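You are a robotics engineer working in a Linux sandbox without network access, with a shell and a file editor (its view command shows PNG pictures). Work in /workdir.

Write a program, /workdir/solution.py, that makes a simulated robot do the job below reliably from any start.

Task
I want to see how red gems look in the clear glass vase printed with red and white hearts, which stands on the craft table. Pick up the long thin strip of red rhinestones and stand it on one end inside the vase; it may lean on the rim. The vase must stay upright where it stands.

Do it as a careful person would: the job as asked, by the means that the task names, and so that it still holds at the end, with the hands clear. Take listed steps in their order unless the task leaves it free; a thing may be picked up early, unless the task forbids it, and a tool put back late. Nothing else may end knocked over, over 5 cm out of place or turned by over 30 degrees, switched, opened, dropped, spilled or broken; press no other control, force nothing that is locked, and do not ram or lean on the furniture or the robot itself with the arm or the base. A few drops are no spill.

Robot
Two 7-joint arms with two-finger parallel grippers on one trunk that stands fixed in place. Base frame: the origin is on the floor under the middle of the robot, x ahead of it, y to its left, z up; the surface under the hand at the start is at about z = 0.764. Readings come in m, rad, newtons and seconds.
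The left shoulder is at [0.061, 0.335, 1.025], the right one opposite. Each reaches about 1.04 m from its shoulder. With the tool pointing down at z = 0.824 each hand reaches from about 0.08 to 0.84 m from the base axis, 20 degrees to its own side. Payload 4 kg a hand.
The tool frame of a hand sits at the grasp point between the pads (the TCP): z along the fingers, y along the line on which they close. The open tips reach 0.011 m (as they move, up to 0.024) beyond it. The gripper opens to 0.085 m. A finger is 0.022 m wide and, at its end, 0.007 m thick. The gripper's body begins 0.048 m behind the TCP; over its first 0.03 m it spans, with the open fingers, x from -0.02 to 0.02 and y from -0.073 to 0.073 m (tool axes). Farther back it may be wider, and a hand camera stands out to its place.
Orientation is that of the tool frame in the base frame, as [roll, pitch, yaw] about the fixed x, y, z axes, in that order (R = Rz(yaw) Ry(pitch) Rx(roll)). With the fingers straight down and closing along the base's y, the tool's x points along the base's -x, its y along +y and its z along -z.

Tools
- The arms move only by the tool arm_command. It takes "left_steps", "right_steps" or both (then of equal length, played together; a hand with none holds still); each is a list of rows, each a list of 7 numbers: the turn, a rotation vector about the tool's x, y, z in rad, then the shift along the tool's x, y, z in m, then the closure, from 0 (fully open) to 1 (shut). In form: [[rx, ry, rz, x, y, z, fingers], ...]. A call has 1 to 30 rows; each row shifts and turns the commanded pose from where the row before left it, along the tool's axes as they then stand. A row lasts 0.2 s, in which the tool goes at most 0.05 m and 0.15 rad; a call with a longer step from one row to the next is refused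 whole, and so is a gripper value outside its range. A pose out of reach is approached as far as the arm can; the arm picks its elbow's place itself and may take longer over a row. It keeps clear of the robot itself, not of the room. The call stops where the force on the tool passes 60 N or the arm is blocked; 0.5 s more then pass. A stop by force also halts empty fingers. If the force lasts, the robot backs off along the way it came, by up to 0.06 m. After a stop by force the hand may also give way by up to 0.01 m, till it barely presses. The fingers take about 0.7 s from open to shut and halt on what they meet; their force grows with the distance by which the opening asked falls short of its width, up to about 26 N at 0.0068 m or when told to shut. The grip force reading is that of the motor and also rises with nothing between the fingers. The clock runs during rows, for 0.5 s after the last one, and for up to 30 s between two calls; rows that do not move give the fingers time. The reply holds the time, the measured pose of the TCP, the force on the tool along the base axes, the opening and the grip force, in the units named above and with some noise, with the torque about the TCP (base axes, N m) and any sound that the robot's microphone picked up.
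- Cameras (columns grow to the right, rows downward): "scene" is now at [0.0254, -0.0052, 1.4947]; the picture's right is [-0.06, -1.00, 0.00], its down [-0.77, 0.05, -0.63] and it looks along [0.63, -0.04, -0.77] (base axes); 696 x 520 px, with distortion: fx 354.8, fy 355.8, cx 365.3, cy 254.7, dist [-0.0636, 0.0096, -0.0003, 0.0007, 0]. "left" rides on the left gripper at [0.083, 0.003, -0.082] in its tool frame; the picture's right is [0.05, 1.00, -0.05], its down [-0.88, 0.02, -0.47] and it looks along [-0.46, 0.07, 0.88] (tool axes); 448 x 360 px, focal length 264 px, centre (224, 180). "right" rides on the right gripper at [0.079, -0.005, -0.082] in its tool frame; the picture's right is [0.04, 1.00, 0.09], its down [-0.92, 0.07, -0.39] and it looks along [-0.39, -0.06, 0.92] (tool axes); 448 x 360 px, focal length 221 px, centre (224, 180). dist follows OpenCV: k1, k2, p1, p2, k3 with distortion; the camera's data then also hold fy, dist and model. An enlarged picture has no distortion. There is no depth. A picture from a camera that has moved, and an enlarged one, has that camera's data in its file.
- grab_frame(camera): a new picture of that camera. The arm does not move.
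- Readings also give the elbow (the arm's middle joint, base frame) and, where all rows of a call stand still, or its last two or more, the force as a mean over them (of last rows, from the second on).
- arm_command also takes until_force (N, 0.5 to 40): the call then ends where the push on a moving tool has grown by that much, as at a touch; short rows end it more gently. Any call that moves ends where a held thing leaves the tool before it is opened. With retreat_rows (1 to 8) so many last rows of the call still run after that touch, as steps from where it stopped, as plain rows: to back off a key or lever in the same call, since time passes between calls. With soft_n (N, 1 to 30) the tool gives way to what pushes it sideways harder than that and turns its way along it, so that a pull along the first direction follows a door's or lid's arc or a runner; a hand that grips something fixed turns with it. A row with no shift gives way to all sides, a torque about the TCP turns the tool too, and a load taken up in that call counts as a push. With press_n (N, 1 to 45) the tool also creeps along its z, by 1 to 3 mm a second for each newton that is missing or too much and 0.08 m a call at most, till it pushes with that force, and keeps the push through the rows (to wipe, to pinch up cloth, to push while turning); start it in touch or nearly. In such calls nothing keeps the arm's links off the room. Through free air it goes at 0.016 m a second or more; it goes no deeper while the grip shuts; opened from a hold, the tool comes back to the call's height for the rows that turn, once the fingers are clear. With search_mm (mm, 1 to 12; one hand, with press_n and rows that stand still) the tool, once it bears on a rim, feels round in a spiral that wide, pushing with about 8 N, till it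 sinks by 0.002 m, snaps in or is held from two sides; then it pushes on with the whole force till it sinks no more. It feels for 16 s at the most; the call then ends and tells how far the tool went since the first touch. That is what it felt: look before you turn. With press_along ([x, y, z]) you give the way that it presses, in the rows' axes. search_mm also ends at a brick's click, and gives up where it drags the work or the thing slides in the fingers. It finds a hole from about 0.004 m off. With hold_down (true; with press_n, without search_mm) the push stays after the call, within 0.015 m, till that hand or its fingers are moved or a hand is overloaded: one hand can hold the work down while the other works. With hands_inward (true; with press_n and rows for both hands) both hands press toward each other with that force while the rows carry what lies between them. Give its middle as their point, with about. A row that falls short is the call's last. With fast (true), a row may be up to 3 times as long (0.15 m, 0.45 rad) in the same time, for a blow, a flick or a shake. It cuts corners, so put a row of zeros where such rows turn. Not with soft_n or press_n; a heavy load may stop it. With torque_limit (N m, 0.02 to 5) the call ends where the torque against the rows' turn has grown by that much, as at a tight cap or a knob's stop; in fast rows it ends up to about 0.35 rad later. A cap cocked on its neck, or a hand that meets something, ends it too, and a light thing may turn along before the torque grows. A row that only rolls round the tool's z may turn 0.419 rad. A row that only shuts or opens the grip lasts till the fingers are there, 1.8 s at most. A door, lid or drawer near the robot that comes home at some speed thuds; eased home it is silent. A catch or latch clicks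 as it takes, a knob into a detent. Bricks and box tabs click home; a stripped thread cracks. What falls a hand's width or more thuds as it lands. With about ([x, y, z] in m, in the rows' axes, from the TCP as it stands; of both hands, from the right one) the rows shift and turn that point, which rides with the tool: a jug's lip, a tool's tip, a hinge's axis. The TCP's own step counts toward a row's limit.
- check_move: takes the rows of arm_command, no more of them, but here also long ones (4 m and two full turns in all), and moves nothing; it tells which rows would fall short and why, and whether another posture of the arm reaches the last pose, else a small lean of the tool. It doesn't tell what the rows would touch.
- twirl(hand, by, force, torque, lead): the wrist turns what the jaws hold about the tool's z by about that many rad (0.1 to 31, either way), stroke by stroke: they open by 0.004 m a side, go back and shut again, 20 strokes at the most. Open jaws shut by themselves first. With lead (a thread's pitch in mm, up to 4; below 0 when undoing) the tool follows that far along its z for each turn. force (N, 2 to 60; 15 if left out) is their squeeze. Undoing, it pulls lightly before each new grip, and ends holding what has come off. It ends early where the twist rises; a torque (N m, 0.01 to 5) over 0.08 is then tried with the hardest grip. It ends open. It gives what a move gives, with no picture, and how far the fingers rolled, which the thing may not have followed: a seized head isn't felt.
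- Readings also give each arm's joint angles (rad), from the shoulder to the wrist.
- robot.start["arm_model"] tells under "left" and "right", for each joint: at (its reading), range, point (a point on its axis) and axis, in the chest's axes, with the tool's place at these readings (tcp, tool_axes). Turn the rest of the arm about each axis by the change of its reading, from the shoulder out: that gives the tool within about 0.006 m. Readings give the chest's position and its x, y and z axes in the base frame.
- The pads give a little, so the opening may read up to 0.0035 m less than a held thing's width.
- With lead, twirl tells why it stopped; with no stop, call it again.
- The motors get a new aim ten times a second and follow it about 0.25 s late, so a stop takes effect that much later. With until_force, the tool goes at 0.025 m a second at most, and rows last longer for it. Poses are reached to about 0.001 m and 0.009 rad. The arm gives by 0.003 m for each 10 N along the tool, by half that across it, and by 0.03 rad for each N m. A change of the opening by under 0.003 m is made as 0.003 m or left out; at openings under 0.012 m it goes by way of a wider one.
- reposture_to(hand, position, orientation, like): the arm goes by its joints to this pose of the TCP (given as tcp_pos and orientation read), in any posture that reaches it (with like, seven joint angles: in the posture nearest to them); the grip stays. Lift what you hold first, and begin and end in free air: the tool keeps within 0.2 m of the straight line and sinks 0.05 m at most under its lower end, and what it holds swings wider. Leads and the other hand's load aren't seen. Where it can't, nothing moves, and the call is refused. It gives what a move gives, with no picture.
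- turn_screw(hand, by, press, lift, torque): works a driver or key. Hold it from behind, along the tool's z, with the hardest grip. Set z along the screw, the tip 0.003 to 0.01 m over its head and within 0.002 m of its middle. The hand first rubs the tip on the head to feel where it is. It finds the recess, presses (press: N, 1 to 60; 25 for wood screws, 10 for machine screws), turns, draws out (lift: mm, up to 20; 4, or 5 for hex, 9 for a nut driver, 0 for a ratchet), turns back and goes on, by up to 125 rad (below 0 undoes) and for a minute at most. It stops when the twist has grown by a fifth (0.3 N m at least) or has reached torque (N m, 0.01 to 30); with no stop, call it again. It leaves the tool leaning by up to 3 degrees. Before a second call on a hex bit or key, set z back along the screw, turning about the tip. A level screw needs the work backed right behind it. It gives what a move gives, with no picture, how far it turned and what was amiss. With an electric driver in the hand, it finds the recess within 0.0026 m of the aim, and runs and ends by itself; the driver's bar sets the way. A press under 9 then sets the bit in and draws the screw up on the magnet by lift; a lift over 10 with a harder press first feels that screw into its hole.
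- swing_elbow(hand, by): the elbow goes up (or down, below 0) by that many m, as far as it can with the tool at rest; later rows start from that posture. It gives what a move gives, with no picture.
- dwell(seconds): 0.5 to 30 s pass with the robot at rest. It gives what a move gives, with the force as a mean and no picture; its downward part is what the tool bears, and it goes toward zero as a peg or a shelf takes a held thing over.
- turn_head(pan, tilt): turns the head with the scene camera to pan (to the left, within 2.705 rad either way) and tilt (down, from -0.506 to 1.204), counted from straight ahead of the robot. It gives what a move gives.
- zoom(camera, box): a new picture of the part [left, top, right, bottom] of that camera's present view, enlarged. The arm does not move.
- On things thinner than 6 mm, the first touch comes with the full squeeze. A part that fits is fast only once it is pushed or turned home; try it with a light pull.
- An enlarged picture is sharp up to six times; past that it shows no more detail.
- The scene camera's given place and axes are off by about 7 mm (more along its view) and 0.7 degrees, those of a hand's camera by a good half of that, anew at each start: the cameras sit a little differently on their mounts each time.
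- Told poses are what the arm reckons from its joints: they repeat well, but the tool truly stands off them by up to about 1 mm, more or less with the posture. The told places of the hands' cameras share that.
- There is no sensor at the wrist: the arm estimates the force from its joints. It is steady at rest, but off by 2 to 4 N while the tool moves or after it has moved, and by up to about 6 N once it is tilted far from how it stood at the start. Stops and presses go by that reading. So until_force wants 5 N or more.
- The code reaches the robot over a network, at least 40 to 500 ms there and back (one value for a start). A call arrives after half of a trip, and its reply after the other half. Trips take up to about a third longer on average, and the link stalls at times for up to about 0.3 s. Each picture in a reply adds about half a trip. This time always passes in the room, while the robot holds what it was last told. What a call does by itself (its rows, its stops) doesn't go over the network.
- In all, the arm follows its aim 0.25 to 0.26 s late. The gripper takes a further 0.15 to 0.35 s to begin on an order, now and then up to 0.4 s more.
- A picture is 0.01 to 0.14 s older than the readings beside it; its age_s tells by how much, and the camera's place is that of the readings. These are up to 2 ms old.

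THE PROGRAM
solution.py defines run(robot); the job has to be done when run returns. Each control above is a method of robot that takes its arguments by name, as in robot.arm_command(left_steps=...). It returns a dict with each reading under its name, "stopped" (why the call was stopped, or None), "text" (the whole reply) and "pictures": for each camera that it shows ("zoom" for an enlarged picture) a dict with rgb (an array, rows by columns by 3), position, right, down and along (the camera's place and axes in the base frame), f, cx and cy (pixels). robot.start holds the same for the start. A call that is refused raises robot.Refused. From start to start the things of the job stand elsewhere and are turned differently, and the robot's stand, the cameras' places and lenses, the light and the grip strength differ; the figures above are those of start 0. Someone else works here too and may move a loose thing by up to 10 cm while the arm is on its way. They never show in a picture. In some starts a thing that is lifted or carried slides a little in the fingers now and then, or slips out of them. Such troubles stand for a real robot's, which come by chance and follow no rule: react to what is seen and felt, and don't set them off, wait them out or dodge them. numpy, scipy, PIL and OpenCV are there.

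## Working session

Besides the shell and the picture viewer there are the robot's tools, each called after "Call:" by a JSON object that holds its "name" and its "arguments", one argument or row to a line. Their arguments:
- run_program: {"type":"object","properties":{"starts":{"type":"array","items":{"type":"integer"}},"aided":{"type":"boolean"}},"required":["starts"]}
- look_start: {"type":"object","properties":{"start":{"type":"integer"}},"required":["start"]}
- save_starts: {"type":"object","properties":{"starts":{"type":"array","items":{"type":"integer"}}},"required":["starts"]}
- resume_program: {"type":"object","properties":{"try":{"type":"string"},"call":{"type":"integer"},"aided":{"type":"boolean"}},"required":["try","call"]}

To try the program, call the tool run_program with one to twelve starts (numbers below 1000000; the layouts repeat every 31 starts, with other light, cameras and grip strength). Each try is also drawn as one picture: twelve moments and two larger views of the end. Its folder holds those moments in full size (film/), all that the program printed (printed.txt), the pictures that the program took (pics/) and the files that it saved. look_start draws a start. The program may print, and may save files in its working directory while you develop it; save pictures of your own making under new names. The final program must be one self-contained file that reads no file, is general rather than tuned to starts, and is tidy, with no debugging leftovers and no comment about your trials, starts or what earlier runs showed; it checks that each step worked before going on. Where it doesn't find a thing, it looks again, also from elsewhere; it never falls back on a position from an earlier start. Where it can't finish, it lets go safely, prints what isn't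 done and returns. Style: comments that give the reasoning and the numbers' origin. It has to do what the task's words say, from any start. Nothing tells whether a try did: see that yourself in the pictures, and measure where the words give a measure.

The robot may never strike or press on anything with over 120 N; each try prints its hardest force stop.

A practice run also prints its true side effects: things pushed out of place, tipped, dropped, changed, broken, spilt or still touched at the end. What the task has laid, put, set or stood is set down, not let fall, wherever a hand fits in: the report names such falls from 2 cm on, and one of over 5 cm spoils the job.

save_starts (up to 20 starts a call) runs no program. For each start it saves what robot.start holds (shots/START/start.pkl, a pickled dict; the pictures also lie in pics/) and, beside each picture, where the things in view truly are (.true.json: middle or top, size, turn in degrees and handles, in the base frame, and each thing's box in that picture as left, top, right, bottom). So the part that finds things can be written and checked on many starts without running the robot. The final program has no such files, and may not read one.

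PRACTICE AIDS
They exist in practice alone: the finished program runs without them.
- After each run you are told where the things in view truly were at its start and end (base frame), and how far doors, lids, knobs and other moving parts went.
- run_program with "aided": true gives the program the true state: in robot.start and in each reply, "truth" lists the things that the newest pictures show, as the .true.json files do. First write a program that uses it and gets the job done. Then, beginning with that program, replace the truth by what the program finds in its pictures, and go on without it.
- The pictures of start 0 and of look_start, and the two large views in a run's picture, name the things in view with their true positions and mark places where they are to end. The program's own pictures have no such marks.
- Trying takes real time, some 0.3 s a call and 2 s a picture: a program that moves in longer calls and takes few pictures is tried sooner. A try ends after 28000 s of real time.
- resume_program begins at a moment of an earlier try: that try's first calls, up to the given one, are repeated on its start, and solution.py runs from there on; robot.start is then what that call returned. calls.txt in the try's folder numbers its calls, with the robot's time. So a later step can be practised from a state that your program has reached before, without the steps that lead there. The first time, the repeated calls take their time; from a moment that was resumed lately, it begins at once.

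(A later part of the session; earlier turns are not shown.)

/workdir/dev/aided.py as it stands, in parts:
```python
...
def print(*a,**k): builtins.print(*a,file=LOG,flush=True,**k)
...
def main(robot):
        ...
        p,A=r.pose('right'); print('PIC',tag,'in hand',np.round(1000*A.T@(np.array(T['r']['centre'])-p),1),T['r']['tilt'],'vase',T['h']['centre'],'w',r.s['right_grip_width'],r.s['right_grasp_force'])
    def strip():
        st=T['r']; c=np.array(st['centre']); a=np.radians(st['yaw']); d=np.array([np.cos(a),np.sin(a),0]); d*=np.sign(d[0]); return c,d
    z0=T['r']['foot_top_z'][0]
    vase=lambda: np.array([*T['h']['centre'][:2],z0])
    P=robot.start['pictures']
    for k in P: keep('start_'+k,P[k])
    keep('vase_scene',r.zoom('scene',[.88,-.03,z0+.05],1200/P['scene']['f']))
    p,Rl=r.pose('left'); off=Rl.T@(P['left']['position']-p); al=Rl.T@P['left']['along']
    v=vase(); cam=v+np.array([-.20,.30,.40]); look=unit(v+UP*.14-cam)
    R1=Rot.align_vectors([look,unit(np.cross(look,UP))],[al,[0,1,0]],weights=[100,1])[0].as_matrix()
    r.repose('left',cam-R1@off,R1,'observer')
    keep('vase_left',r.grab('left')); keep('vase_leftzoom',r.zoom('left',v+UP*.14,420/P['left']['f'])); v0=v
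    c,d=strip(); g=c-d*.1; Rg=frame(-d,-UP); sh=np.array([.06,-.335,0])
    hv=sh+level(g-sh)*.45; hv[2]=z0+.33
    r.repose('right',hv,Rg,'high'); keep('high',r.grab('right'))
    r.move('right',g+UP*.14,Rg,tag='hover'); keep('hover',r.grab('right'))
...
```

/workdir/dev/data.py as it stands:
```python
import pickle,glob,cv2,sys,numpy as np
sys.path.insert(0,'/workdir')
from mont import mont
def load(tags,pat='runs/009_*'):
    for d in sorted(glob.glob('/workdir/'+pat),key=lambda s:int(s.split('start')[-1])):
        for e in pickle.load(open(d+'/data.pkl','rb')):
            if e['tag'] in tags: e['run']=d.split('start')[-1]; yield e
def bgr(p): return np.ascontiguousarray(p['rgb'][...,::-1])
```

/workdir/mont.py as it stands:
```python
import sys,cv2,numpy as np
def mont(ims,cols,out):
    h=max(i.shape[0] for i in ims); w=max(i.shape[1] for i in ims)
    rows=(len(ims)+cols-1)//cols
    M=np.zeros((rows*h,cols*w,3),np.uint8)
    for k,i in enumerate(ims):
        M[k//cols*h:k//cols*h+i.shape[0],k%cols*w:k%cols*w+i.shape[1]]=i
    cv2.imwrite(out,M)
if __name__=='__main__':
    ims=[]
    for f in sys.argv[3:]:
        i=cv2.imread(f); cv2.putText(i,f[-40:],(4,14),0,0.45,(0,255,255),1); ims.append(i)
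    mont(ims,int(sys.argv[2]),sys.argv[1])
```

View /workdir/pics/m0.png

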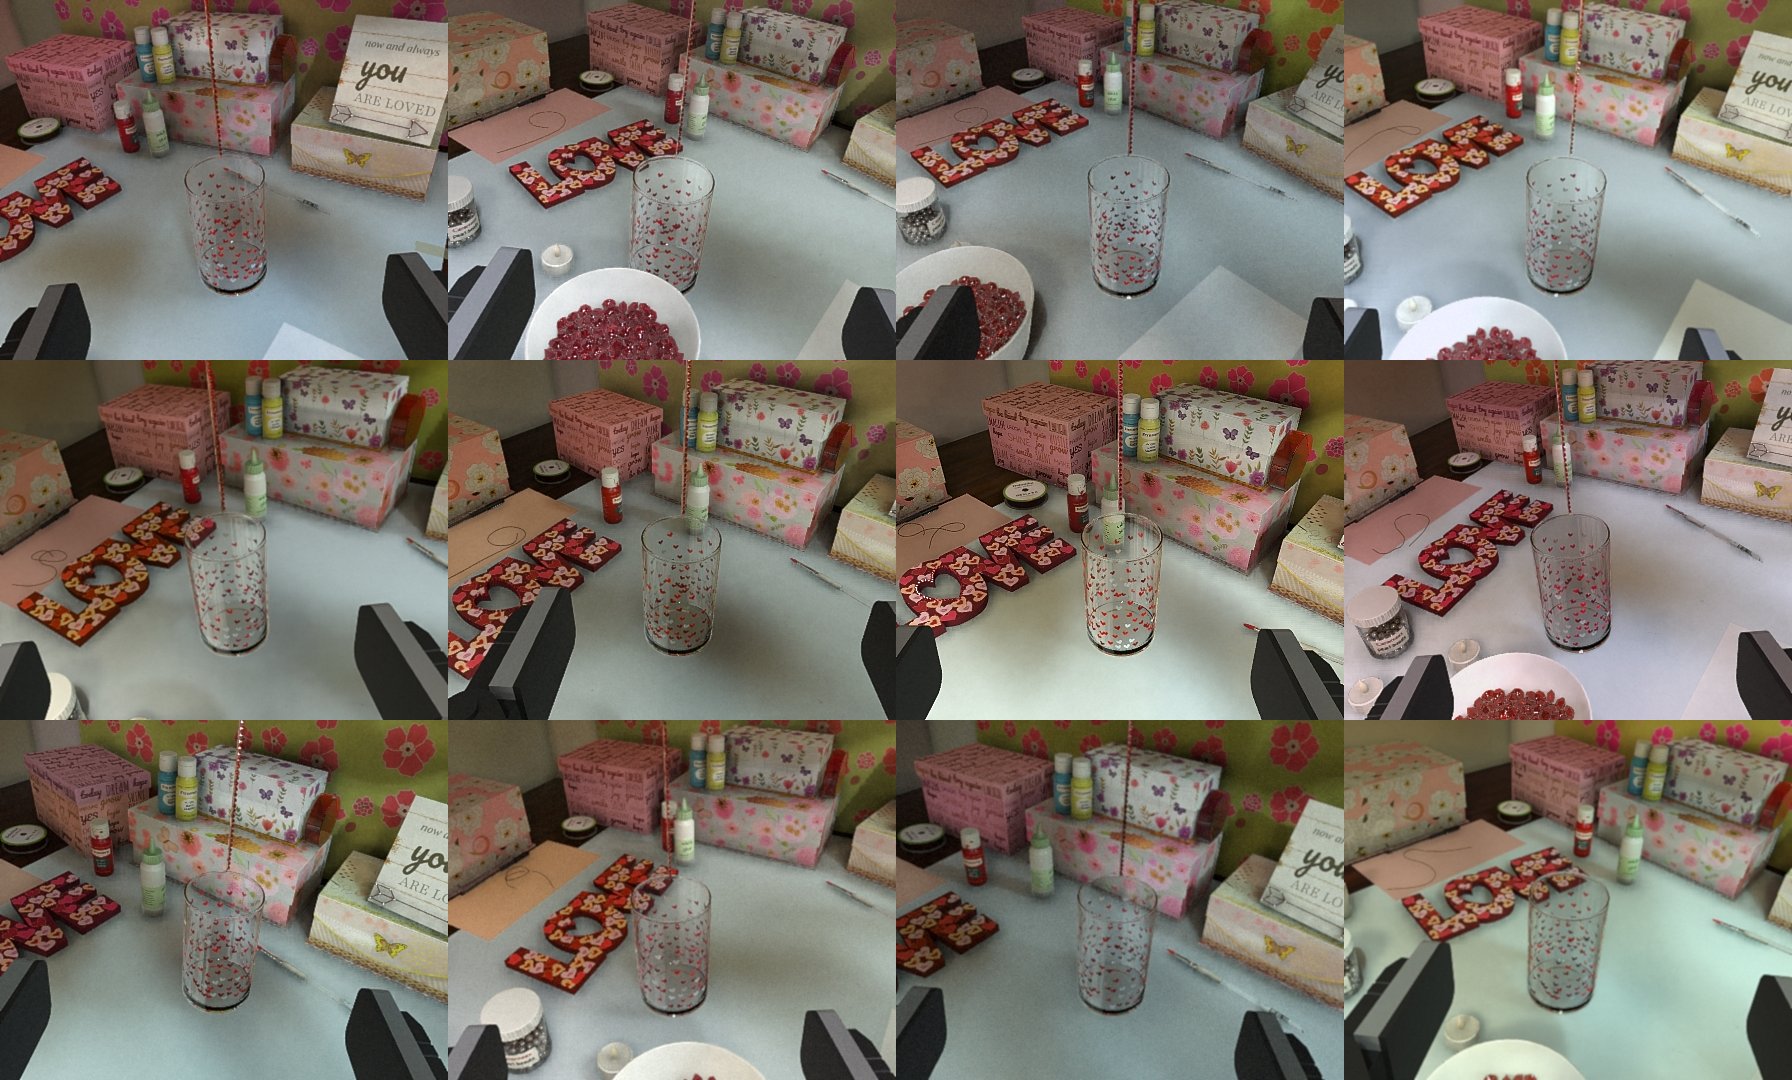

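View /workdir/pics/m1.png

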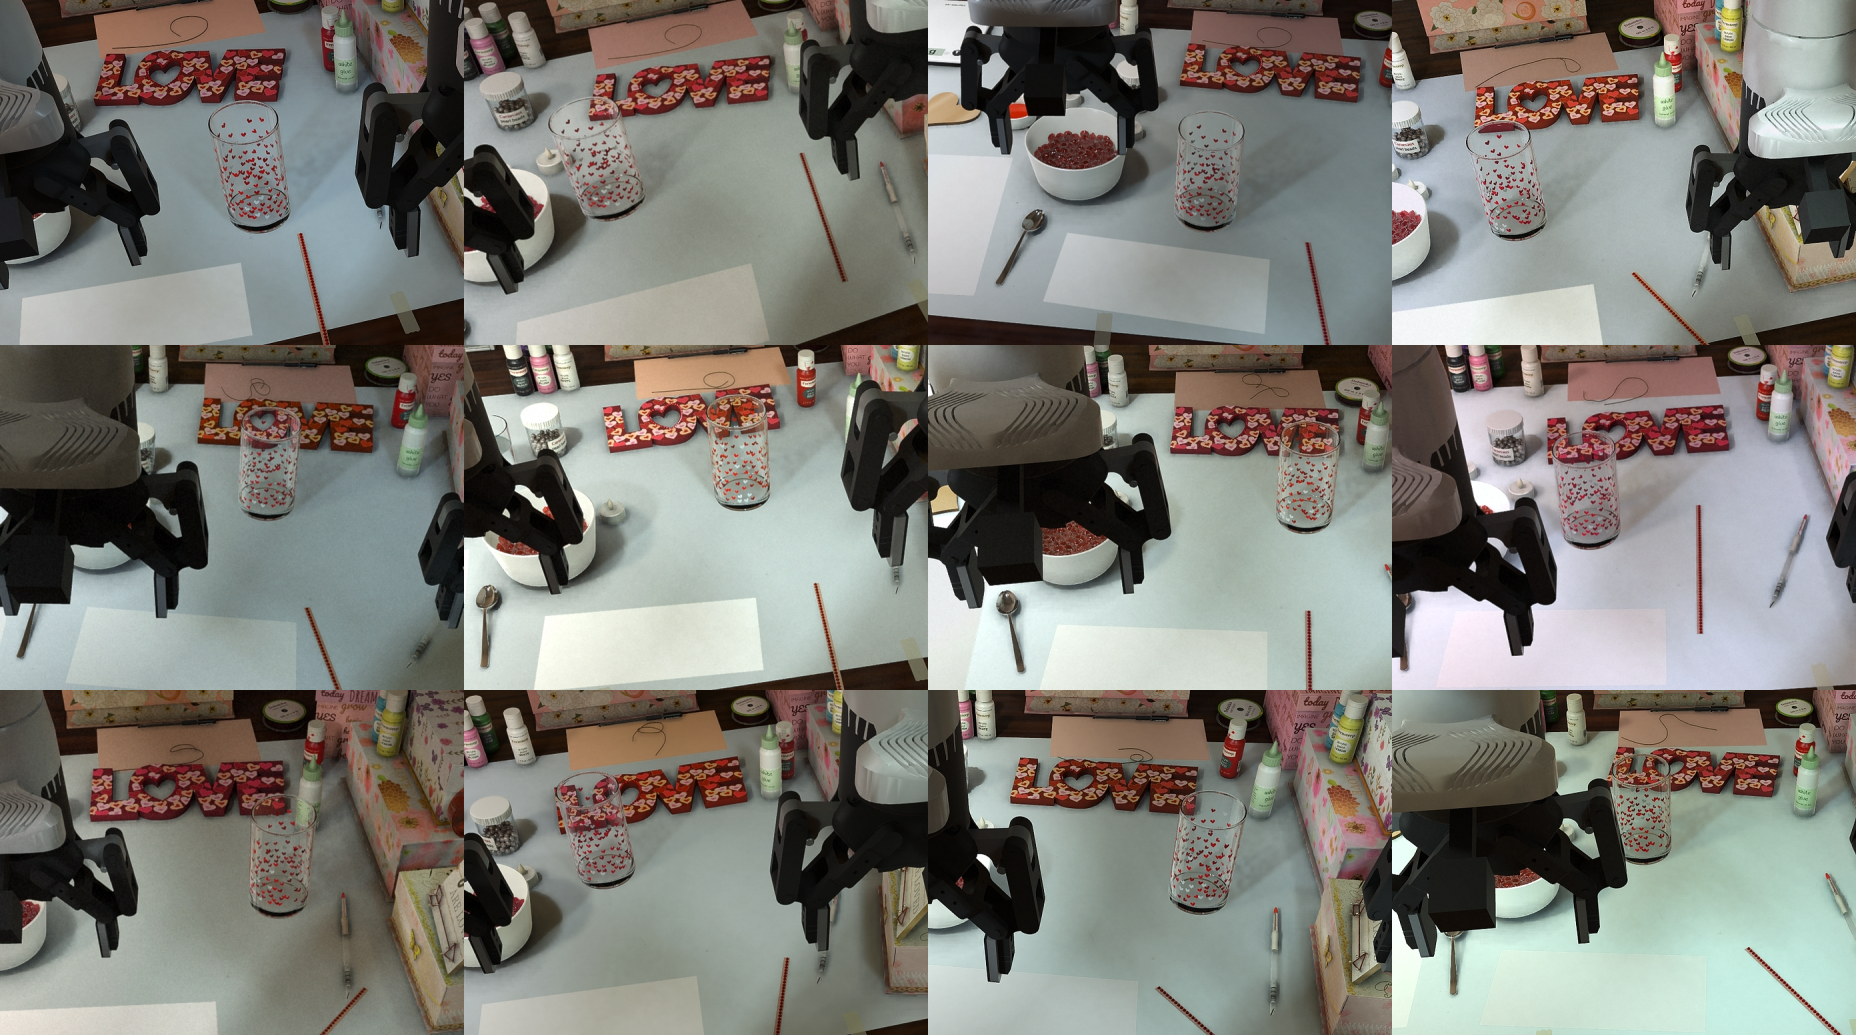

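```bash
cd /workdir; cat > dev/p1_vision.py <<'E'
"""Stand the rhinestone strip on one end inside the heart-print vase.

The right hand pinches the strip by its edges near one end, swings it round,
tips the wrist up so that it hangs, and lowers it into the vase. The left hand
only lends its camera: it watches the vase and the hanging strip from the side.
Lengths are in m, angles in rad, forces in N.
"""
import cv2
import numpy as np
from scipy.optimize import least_squares
from scipy.spatial.transform import Rotation

UP = np.array([0.0, 0.0, 1.0])

# Sizes of the two things.
STRIP_LENGTH, STRIP_WIDTH, STRIP_THICKNESS = 0.26, 0.008, 0.003
VASE_RADIUS, VASE_HEIGHT, VASE_FLOOR = 0.0425, 0.146, 0.012

#CONSTANTS

# ---------------------------------------------------------------- geometry

def unit(v):
    return np.asarray(v, float) / np.linalg.norm(v)


def level(v):
    """The horizontal unit vector along v."""
    return unit([v[0], v[1], 0.0])


def heading(angle):
    """Horizontal unit vector(s) at this angle from the base's x."""
    return np.stack([np.cos(angle), np.sin(angle), np.zeros_like(angle)], -1)


def at_height(point, z):
    return np.array([point[0], point[1], z])


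def turn(vector):
    return Rotation.from_rotvec(vector).as_matrix()


def turn_between(a, b):
    """Rotation vector, in a's axes, that takes the axes a to the axes b."""
    return Rotation.from_matrix(a.T @ b).as_rotvec()


def axes_from(x, z):
    return np.column_stack([x, np.cross(z, x), z])


def square(centre, radius, step):
    """A level grid of points round centre; x grows by column, y by row."""
    ticks = np.arange(-round(radius / step), round(radius / step) + 1) * step
    x, y = np.meshgrid(ticks, ticks)
    return np.asarray(centre) + np.stack([x, y, np.zeros_like(x)], -1)


def project(picture, points):
    """Pixels (column, row) of base-frame points."""
    rays = np.asarray(points, float) - picture["position"]
    depth = np.maximum(rays @ picture["along"], 1e-3)
    # Clipped to just outside any view, where the distortion model still holds.
    x = np.clip(rays @ picture["right"] / depth, -2, 2)
    y = np.clip(rays @ picture["down"] / depth, -2, 2)
    if picture.get("dist") is not None:
        k1, k2, p1, p2, k3 = picture["dist"]
        r2 = x * x + y * y
        gain = 1 + r2 * (k1 + r2 * (k2 + r2 * k3))
        x, y = (x * gain + 2 * p1 * x * y + p2 * (r2 + 2 * x * x),
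                y * gain + 2 * p2 * x * y + p1 * (r2 + 2 * y * y))
    return np.stack([picture["cx"] + picture["f"] * x,
                     picture["cy"] + picture.get("fy", picture["f"]) * y], -1)


# ------------------------------------------------------------------ vision
# Colours are compared as logarithms: a difference is then a ratio, which
# exposure and colour cast leave alone.

def log_colour(picture):
    # The offset keeps the grain of dark parts from counting as contrast.
    return np.log(picture["rgb"].astype(np.float32) + 12)


def ramp(value, low, high):
    return np.clip((value - low) / (high - low), 0, 1)


def sample(picture, image, points):
    """Values of image (made from picture) at a 2-D array of points; 0 outside."""
    pixels = (project(picture, points) - 0.5).astype(np.float32)
    return cv2.remap(image, pixels, None, cv2.INTER_LINEAR)


def in_view(picture, points):
    rows, columns = picture["rgb"].shape[:2]
    pixels = project(picture, points)
    return np.all((pixels > 1) & (pixels < [columns - 1, rows - 1]), -1)


def pixels_per_metre(picture, point):
    return picture["f"] / np.linalg.norm(point - picture["position"])


def disc(diameter):
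    size = max(3, int(diameter) | 1)
    return cv2.getStructuringElement(cv2.MORPH_ELLIPSE, (size, size))


def strip_likeness(plan, seen, step):
    """0 to 1 for each cell of a top view: does the strip run along its row here?

    On paper the strip is redder than both its sides, on dark wood it is
    brighter than both and still reddish. That holds for either face of it.
    """
    plan = cv2.blur(plan, (int(0.006 / step) | 1, int(0.004 / step) | 1))
    gap = round(1.25 * STRIP_WIDTH / step)
    one, other = (plan - np.roll(plan, by, 0) for by in (gap, -gap))
    redder = np.minimum(one[..., 0] - one[..., 1], other[..., 0] - other[..., 1])
    brighter = np.minimum(one[..., 0], other[..., 0])
    reddish = ramp(plan[..., 0] - plan[..., 1], 0.02, 0.12)
    likeness = np.maximum(ramp(redder, 0.04, 0.14), ramp(brighter, 0.15, 0.4) * reddish)
    # The trim of a box is a red line too, but its two sides differ.
    sides_differ = ramp(np.sqrt(np.square(one - other) @ np.ones(3, np.float32)), 0.25, 0.6)
    seen = seen & np.roll(seen, gap, 0) & np.roll(seen, -gap, 0)
    return (likeness * (1 - 0.5 * sides_differ) * seen).astype(np.float32)


def best_bar(picture, centre, radius, step, angles, length, far_end):
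    """Best match of a strip lying level near centre: score, its end, its direction.

    The pattern is a line of this length that stops at its first end (and, with
    far_end, at the other) and has no like lines beside it, as a print has.
    """
    points = square(centre, radius, step)
    plan = sample(picture, log_colour(picture), points)
    seen = cv2.erode(in_view(picture, points).astype(np.uint8), disc(5))
    size, middle = plan.shape[1::-1], len(plan) // 2
    cells, margin = round(length / step), round(0.02 / step)
    beyond = np.full(margin, -0.25 / margin)
    along = np.r_[beyond, np.full(cells, 1 / cells), beyond * far_end]
    across = -1.0 * (np.abs(np.arange(-margin, margin + 1)) > margin / 2) / margin
    across[margin] = 1
    best = (-1.0, None, None)
    for angle in angles:
        spin = cv2.getRotationMatrix2D((middle, middle), np.degrees(angle), 1)
        likeness = strip_likeness(cv2.warpAffine(plan, spin, size),
                                  cv2.warpAffine(seen, spin, size, flags=cv2.INTER_NEAREST), step)
        # Smoothing across the line puts the peak on its middle.
        likeness = cv2.GaussianBlur(likeness, (1, 0), 0.0015 / step)
        score = cv2.sepFilter2D(likeness, -1, along, across, anchor=(margin, margin),
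                                borderType=cv2.BORDER_CONSTANT)
        _, top, _, (column, row) = cv2.minMaxLoc(score)
        if top > best[0]:
            direction = heading(angle)
            offset = (column - middle) * direction + (row - middle) * np.cross(UP, direction)
            best = (top, centre + step * offset, direction)
    return best


def find_strip(picture, table, centre, radius):
    """Score and the two ends of the whole strip lying on the table."""
    # Steps of 1.5 degrees leave the ends within 2 mm of the line.
    score, end, direction = best_bar(picture, at_height(centre, table + STRIP_THICKNESS / 2),
                                     radius, 0.002, np.radians(np.arange(-90, 90, 1.5)),
                                     STRIP_LENGTH, True)
    return score, np.array([end, end + STRIP_LENGTH * direction])


def find_strip_end(picture, table, end, direction):
    """Score, end and direction from a close view, which shows only the first 0.1 m."""
    angles = np.arctan2(direction[1], direction[0]) + np.radians(np.arange(-8, 8.1, 0.5))
    return best_bar(picture, at_height(end + 0.05 * direction, table + STRIP_THICKNESS / 2),
                    0.11, 0.001, angles, 0.1, False)


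def heart_density(picture, near):
    """0 to 1 for each pixel: are there small red marks on a colourless ground?"""
    colour, scale = log_colour(picture), pixels_per_metre(picture, near)
    pale = (np.ptp(colour, axis=2) < 0.25) & (colour[..., 1] > np.median(colour[..., 1]))
    if pale.any():
        colour = colour - np.median(colour[pale], axis=0)
    redness = cv2.GaussianBlur(colour[..., 0] - colour[..., 1], (0, 0), 0.7)
    # A heart is about 7 mm wide, so a disc of 12 mm leaves only what is behind it.
    ground = cv2.morphologyEx(redness, cv2.MORPH_OPEN, disc(0.012 * scale))
    hearts = ramp(redness - ground, 0.15, 0.35) * (1 - ramp(ground, 0.08, 0.2))
    return ramp(cv2.GaussianBlur(hearts, (0, 0), 0.005 * scale), 0.01, 0.1)


def find_hearts(picture, centre, radius):
    """Score and foot of the vase-sized patch of hearts that has none round it."""
    feet = square(centre, radius, 0.005).reshape(-1, 1, 3)
    sideways = np.cross(UP, feet - picture["position"])
    sideways /= np.linalg.norm(sideways, axis=-1, keepdims=True)
    density = heart_density(picture, centre)

    def mean_over(offsets, heights):
        offset, height = (grid.reshape(-1, 1) for grid in np.meshgrid(offsets, heights))
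        return sample(picture, density, feet + offset * sideways + height * UP).mean(1)

    body = np.linspace(0.01, 0.7 * VASE_HEIGHT, 8)
    width = np.linspace(-0.75, 0.75, 7) * VASE_RADIUS
    clear = VASE_RADIUS + np.array([0.012, 0.022])
    around = mean_over(clear, body) + mean_over(-clear, body) + mean_over(width, -clear)
    score = mean_over(width, body) - around / 2
    return score.max(), feet[score.argmax(), 0]


def fit_vase_outline(picture, foot):
    """Score and foot of the cylinder, near foot, whose outline lies on the picture's edges."""
    grey = cv2.GaussianBlur(log_colour(picture).mean(2), (0, 0), 0.6)
    dx, dy = (cv2.Scharr(grey, -1, *order, scale=1 / 32) for order in ((1, 0), (0, 1)))
    # Edge directions as doubled angles: glass shows bright and dark edges alike.
    strength = dx * dx + dy * dy + 0.02 ** 2
    edges = cv2.GaussianBlur(np.dstack([dx * dx - dy * dy, 2 * dx * dy]) / strength[..., None],
                             (0, 0), 0.8)
    toward = np.arctan2(*(picture["position"] - foot)[1::-1])
    wall = np.linspace(0.025, VASE_HEIGHT, 16)[:, None] * UP
    # The middle of the rim's glass, the near edge of the narrower foot, both walls.
    curves = [(VASE_RADIUS - 0.0015) * heading(np.linspace(0, 2 * np.pi, 61)) + VASE_HEIGHT * UP,
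              (VASE_RADIUS - 0.004) * heading(toward + np.linspace(-1, 1, 21)) + 0.002 * UP,
              VASE_RADIUS * heading(toward + np.pi / 2) + wall,
              VASE_RADIUS * heading(toward - np.pi / 2) + wall]
    points = np.vstack([(curve[1:] + curve[:-1]) / 2 for curve in curves])
    tangents = np.vstack([np.diff(project(picture, foot + curve), axis=0) for curve in curves])
    doubled = 2 * np.arctan2(tangents[:, 0], -tangents[:, 1])
    feet = square(foot, 0.04, 0.001).reshape(-1, 1, 3)
    found = sample(picture, edges, feet + points)
    score = (found[..., 0] * np.cos(doubled) + found[..., 1] * np.sin(doubled)).mean(1)
    return score.max(), feet[score.argmax(), 0]


def thin_change(picture, before, near):
    """0 to 1 for each pixel: has something thin come into this unmoved view?"""
    scale = pixels_per_metre(picture, near)
    change = cv2.GaussianBlur(log_colour(picture) - log_colour(before), (0, 0), 0.8)
    change = np.linalg.norm(change - np.median(change, axis=(0, 1)), axis=2)
    # Shadows and the hand are wider than twice the strip, and drop out here.
    change = cv2.morphologyEx(change, cv2.MORPH_TOPHAT, disc(2 * STRIP_WIDTH * scale))
    return cv2.GaussianBlur(ramp(change, 0.08, 0.25), (0, 0), 0.8)


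def find_hanging_tip(picture, before, pinch, axes, length):
    """Score and free end of the held strip, which is thought to hang by length.

    Between flat pads it can only slide along or swing in the tool's x-z plane,
    so one view from the side fixes it. The offsets allow for the camera's error.
    """
    change = thin_change(picture, before, pinch)
    offset, swing = (grid.reshape(-1, 1, 1) for grid in np.meshgrid(
        np.arange(-0.015, 0.0151, 0.001), np.arange(-0.7, 0.701, 0.005)))
    run = np.arange(0.03, STRIP_LENGTH + 0.01, 0.001)
    lines = (pinch + offset * axes[:, 2]
             + run[:, None] * (np.sin(swing) * axes[:, 2] - np.cos(swing) * axes[:, 0]))
    found, seen = sample(picture, change, lines), in_view(picture, lines)
    # The sum grows along the strip and falls past it, so it peaks at the tip.
    total = np.cumsum((found - 0.4) * seen, axis=1)
    line, last = np.unravel_index(total.argmax(), total.shape)
    return total[line, last] * 0.001 / 0.6, lines[line, last]


def standing_score(picture, before, vase):
    """The share of the best line from the vase's floor out through its mouth that is new."""
    ring = (VASE_RADIUS - 0.005) * heading(np.linspace(0, 2 * np.pi, 72, endpoint=False))
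    feet = square(vase + VASE_FLOOR * UP, VASE_RADIUS, 0.005).reshape(-1, 1, 3)
    directions = (vase + VASE_HEIGHT * UP + ring - feet).reshape(-1, 1, 3)
    directions /= np.linalg.norm(directions, axis=-1, keepdims=True)
    lines = (np.repeat(feet, len(ring), 0)
             + np.linspace(0.02, STRIP_LENGTH - 0.02, 45)[:, None] * directions)
    return sample(picture, thin_change(picture, before, vase), lines).mean(1).max()
E
cat > dev/test_v.py <<'E'
import sys,time; sys.path.insert(0,'/workdir/dev')
from data import *; from p1_vision import *
np.set_printoptions(precision=1,suppress=True)
pat=sys.argv[1] if len(sys.argv)>1 else 'runs/009_*'
last=None
for e in load(['vase_scene','vase_leftzoom','over_leftzoom','end_leftzoom'],pat):
    if e['run']!=last: print('\n'+e['run'],end=': '); last=e['run']
    v=np.array([*e['T']['h']['centre'][:2],e['z0']]); p=e['pic']
    c,rad=(np.array([.88,-.03,e['z0']]),.35) if e['tag']=='vase_scene' else (v,.15)
    if e['tag']!='end_leftzoom':
        s,f=find_hearts(p,c,rad); s2,f2=fit_vase_outline(p,f)
        print('%.2f %.2f'%(s,s2),1000*(f-v)[:2].round(3),1000*(f2-v)[:2],end=' | ')
    if e['tag']=='vase_leftzoom': bg=p
    if e['tag']=='over_leftzoom':
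        a,A=e['right']; s,t=find_hanging_tip(p,bg,a+A[:,2]*.023,A,.23); print('tip %.3f'%s,1000*(t-(np.array(e['T']['r']['centre'])-.13*UP)),'neg %.2f'%standing_score(p,bg,v),end=' | '); ov=p
    if e['tag']=='end_leftzoom': print('stand %.2f %.2f'%(standing_score(p,bg,v),standing_score(p,ov,v)),end='')
E
time python3 dev/test_v.py
cat > dev/test_s.py <<'E'
import sys,time; sys.path.insert(0,'/workdir/dev')
from data import *; from p1_vision import *
np.set_printoptions(precision=1,suppress=True)
pat=sys.argv[1] if len(sys.argv)>1 else 'runs/009_*'
last=None
for e in load(['start_scene','start_right','start_left','high','hover','low','touch'],pat):
    if e['run']!=last: print('\n'+e['run'],end=': '); last=e['run']
    st=e['T']['r']; c=np.array(st['centre']); d=heading(np.radians(st['yaw'])); d*=np.sign(d[0]); n=np.cross(UP,d); p=e['pic']
    if e['tag'] in('low','touch'):
        s,end,dd=find_strip_end(p,e['z0'],c-.13*d,d); er=end-(c-.13*d)
    else:
        s,E=find_strip(p,e['z0'],*((c,.25) if e['tag']=='hover' else ([.7,-.05],.45))); er=E.mean(0)-c; dd=unit(E[1]-E[0])
    print(e['tag'][-5:],'%.2f (%d %d %.1f)'%(s,1000*er@d,1000*er@n,np.degrees(dd@n)),end=' | ')
E
time python3 dev/test_s.py
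```

```text
1: 1.00 0.67 [16.  5.] [14.  5.] | 0.72 0.61 [-15.  20.] [-1. -0.] | 0.82 0.52 [-15.  20.] [ 0. -0.] | tip 0.137 [ 0.9  0.3 -1.6] neg 0.59 | stand 0.92 0.94
2: 0.92 0.56 [ 4. 22.] [11. 18.] | 0.63 0.51 [-10.   5.] [-4.  2.] | 0.70 0.48 [-20.   5.] [-4.  2.] | tip 0.112 [-3.  -1.2 -2.5] neg 0.44 | stand 0.93 0.88
3: 0.95 0.66 [-15.   6.] [-5.  1.] | 0.82 0.53 [-20.  10.] [-9. -2.] | 0.75 0.57 [-25.  20.] [-10.  -1.] | tip 0.133 [-8.4 -1.7  0.9] neg 0.61 | stand 0.72 0.97
4: 0.98 0.54 [-29.   3.] [-30.   5.] | 0.55 0.51 [-20.  20.] [0. 5.] | 0.51 0.51 [-25.  25.] [-1.  6.] | tip 0.081 [ 2.7  1.3 -3.1] neg 0.41 | stand 0.65 0.75
5: 0.95 0.62 [  5. -18.] [ 10. -14.] | 0.53 0.53 [ 0. 10.] [ 2. -4.] | 0.48 0.53 [-15.  20.] [0. 1.] | tip 0.117 [ 0.7  0.1 -1.8] neg 0.52 | stand 0.90 0.95
6: 0.99 0.58 [ 7. -2.] [12. -6.] | 0.85 0.61 [-20.  15.] [-10.  -3.] | 0.83 0.56 [-20.  15.] [-10.  -4.] | tip 0.129 [-10.   -2.2  -4.5] neg 0.61 | stand 0.98 0.95
8: 0.97 0.66 [ 7. -5.] [ 7. -2.] | 0.87 0.61 [-10.  10.] [-3.  1.] | 0.88 0.62 [-10.  10.] [-2.  0.] | tip 0.143 [ -1.6  -1.5 -41.5] neg 0.57 | stand 0.95 0.95
9: 1.00 0.63 [ -3. -10.] [  2. -13.] | 0.83 0.66 [-15.  10.] [-1. -3.] | 0.84 0.66 [-10.   0.] [-1. -3.] | tip 0.130 [-1.6 -0.9 -0.4] neg 0.42 | stand 0.75 0.80
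11: 0.97 0.62 [-5. 14.] [ 2. 12.] | 0.68 0.47 [-10.  10.] [ 3. -2.] | 0.77 0.55 [-15.  15.] [ 2. -1.] | tip 0.124 [ 0.8  1.1 -0.6] neg 0.52 | stand 0.89 0.83
12: 0.84 0.57 [-30.  -5.] [-3. -3.] | 0.32 0.57 [-5. 10.] [0. 2.] | 0.53 0.57 [-5. 10.] [0. 3.] | tip 0.105 [ 2.2  0.  -6.3] neg 0.50 | stand 0.96 0.77
14: 0.96 0.66 [-31. -11.] [-18.  -9.] | 0.32 0.54 [ 0. 30.] [2. 2.] | 0.32 0.53 [-25.  10.] [1. 3.] | tip 0.135 [ 2.8  1.9 -4.1] neg 0.52 | stand 0.79 0.84
15: 0.99 0.60 [-16.   6.] [-7.  9.] | 0.53 0.56 [-10.  10.] [ 1. -1.] | 0.38 0.64 [-10.  10.] [ 1. -2.] | tip 0.003 [290.3 160.8 409.3] neg 0.30 | stand 0.24 0.05
1: scene 0.88 (14 3 -0.5) | right 0.84 (14 0 -0.5) | _left 0.68 (-1 0 -0.5) | high 0.87 (14 0 -0.5) | hover 0.82 (17 0 -0.5) | low 0.82 (6 0 -0.0) | touch 0.84 (6 0 1.5) | 
2: scene 0.75 (5 17 -0.0) | right 0.75 (-10 1 -0.0) | _left 0.66 (-42 1 -0.0) | high 0.93 (-6 0 -0.0) | hover 0.98 (-4 0 -0.0) | low 0.82 (-4 0 1.0) | touch 0.79 (-4 -1 0.5) | 
3: scene 0.88 (-7 -1 -0.5) | right 0.93 (-3 2 -0.5) | _left 0.92 (0 8 -0.5) | high 0.94 (0 2 -0.5) | hover 0.90 (1 4 1.0) | low 0.89 (0 2 0.5) | touch 0.79 (0 3 -0.0) | 
4: scene 0.92 (-9 16 1.0) | right 0.87 (6 -1 -0.5) | _left 0.76 (6 -3 -0.5) | high 0.87 (4 0 -0.5) | hover 0.85 (-18 -1 -0.5) | low 0.78 (2 -2 1.0) | touch 0.60 (-2 -2 0.5) | 
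5: scene 0.89 (0 -11 -1.5) | right 0.91 (-9 4 -0.0) | _left 0.87 (-1 0 -0.0) | high 0.93 (-7 2 -0.0) | hover 0.90 (-6 2 0.0) | low 0.86 (-5 2 -0.5) | touch 0.78 (45 6 -4.0) | 
6: scene 0.89 (1 -3 0.5) | right 0.67 (2 -11 -1.0) | _left 0.94 (-2 16 0.5) | high 0.87 (4 -9 -1.0) | hover 0.92 (3 -6 -1.0) | low 0.83 (3 -3 -1.0) | touch 0.71 (2 -3 -0.5) | 
8: scene 0.92 (8 -1 0.0) | right 0.71 (-55 -13 0.0) | _left 0.92 (-1 2 0.0) | high 0.94 (-9 -5 0.0) | hover 0.90 (-14 -3 -0.0) | low 0.86 (-6 -2 -1.0) | touch 0.81 (-7 -2 -0.5) | 
9: scene 0.90 (0 -13 0.0) | right 0.96 (-3 2 0.0) | _left 0.90 (-5 6 0.0) | high 0.96 (-3 2 0.0) | hover 0.91 (-3 1 0.0) | low 0.95 (-5 1 -0.0) | touch 0.74 (-5 0 1.5) | 
11: scene 0.83 (-8 11 0.5) | right 0.86 (-4 3 0.5) | _left 0.87 (1 -2 0.5) | high 0.88 (0 5 0.5) | hover 0.91 (0 5 0.5) | low 0.87 (61 8 -2.5) | touch 0.80 (0 2 2.0) | 
12: scene 0.91 (2 0 0.0) | right 0.67 (-3 0 0.0) | _left 0.92 (0 3 0.0) | high 0.81 (-3 0 -1.5) | hover 0.82 (-4 -1 -1.5) | low 0.29 (55 -1 1.0) | low 0.82 (-3 0 -2.5) | touch 0.78 (-2 0 -1.0) | 
14: scene 0.84 (-19 8 -0.5) | right 0.84 (6 -5 -0.5) | _left 0.56 (-3 -1 -0.5) | high 0.86 (8 0 -0.5) | hover 0.87 (9 0 -0.5) | low 0.78 (3 0 -1.5) | touch 0.75 (3 -1 -1.0) | 
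15: scene 0.79 (3 6 0.5) | right 0.71 (-2 -5 0.5) | _left 0.38 (-72 7 0.5) | high 0.73 (1 -5 0.5) | hover 0.73 (10 -7 0.5) | low 0.69 (54 -4 -2.5) | touch 0.60 (2 -6 -1.0) | 
real	0m8.209s
user	0m7.263s
sys	0m1.357s

real	1m4.923s
user	0m56.124s
sys	0m16.785s
```

```bash
cd /workdir; python3 - <<'E'
import sys; sys.path.insert(0,'dev')
from data import *; from p1_vision import *
ims=[]
for e in load(['vase_leftzoom','over_leftzoom','low']):
    p=e['pic']
    if e['tag']=='vase_leftzoom': bg=p
    elif e['tag']=='over_leftzoom' and e['run'] in('8','4','12'):
        a,A=e['right']; ims.append(np.dstack([(255*thin_change(p,bg,a)).astype(np.uint8)]*3))
for e in load(['low','touch']):
    if (e['run'],e['tag']) in(('11','low'),('15','low'),('5','touch')): ims.append(bgr(e['pic']))
mont(ims,3,'pics/m0.png')
E
```

```text
(no output)
```

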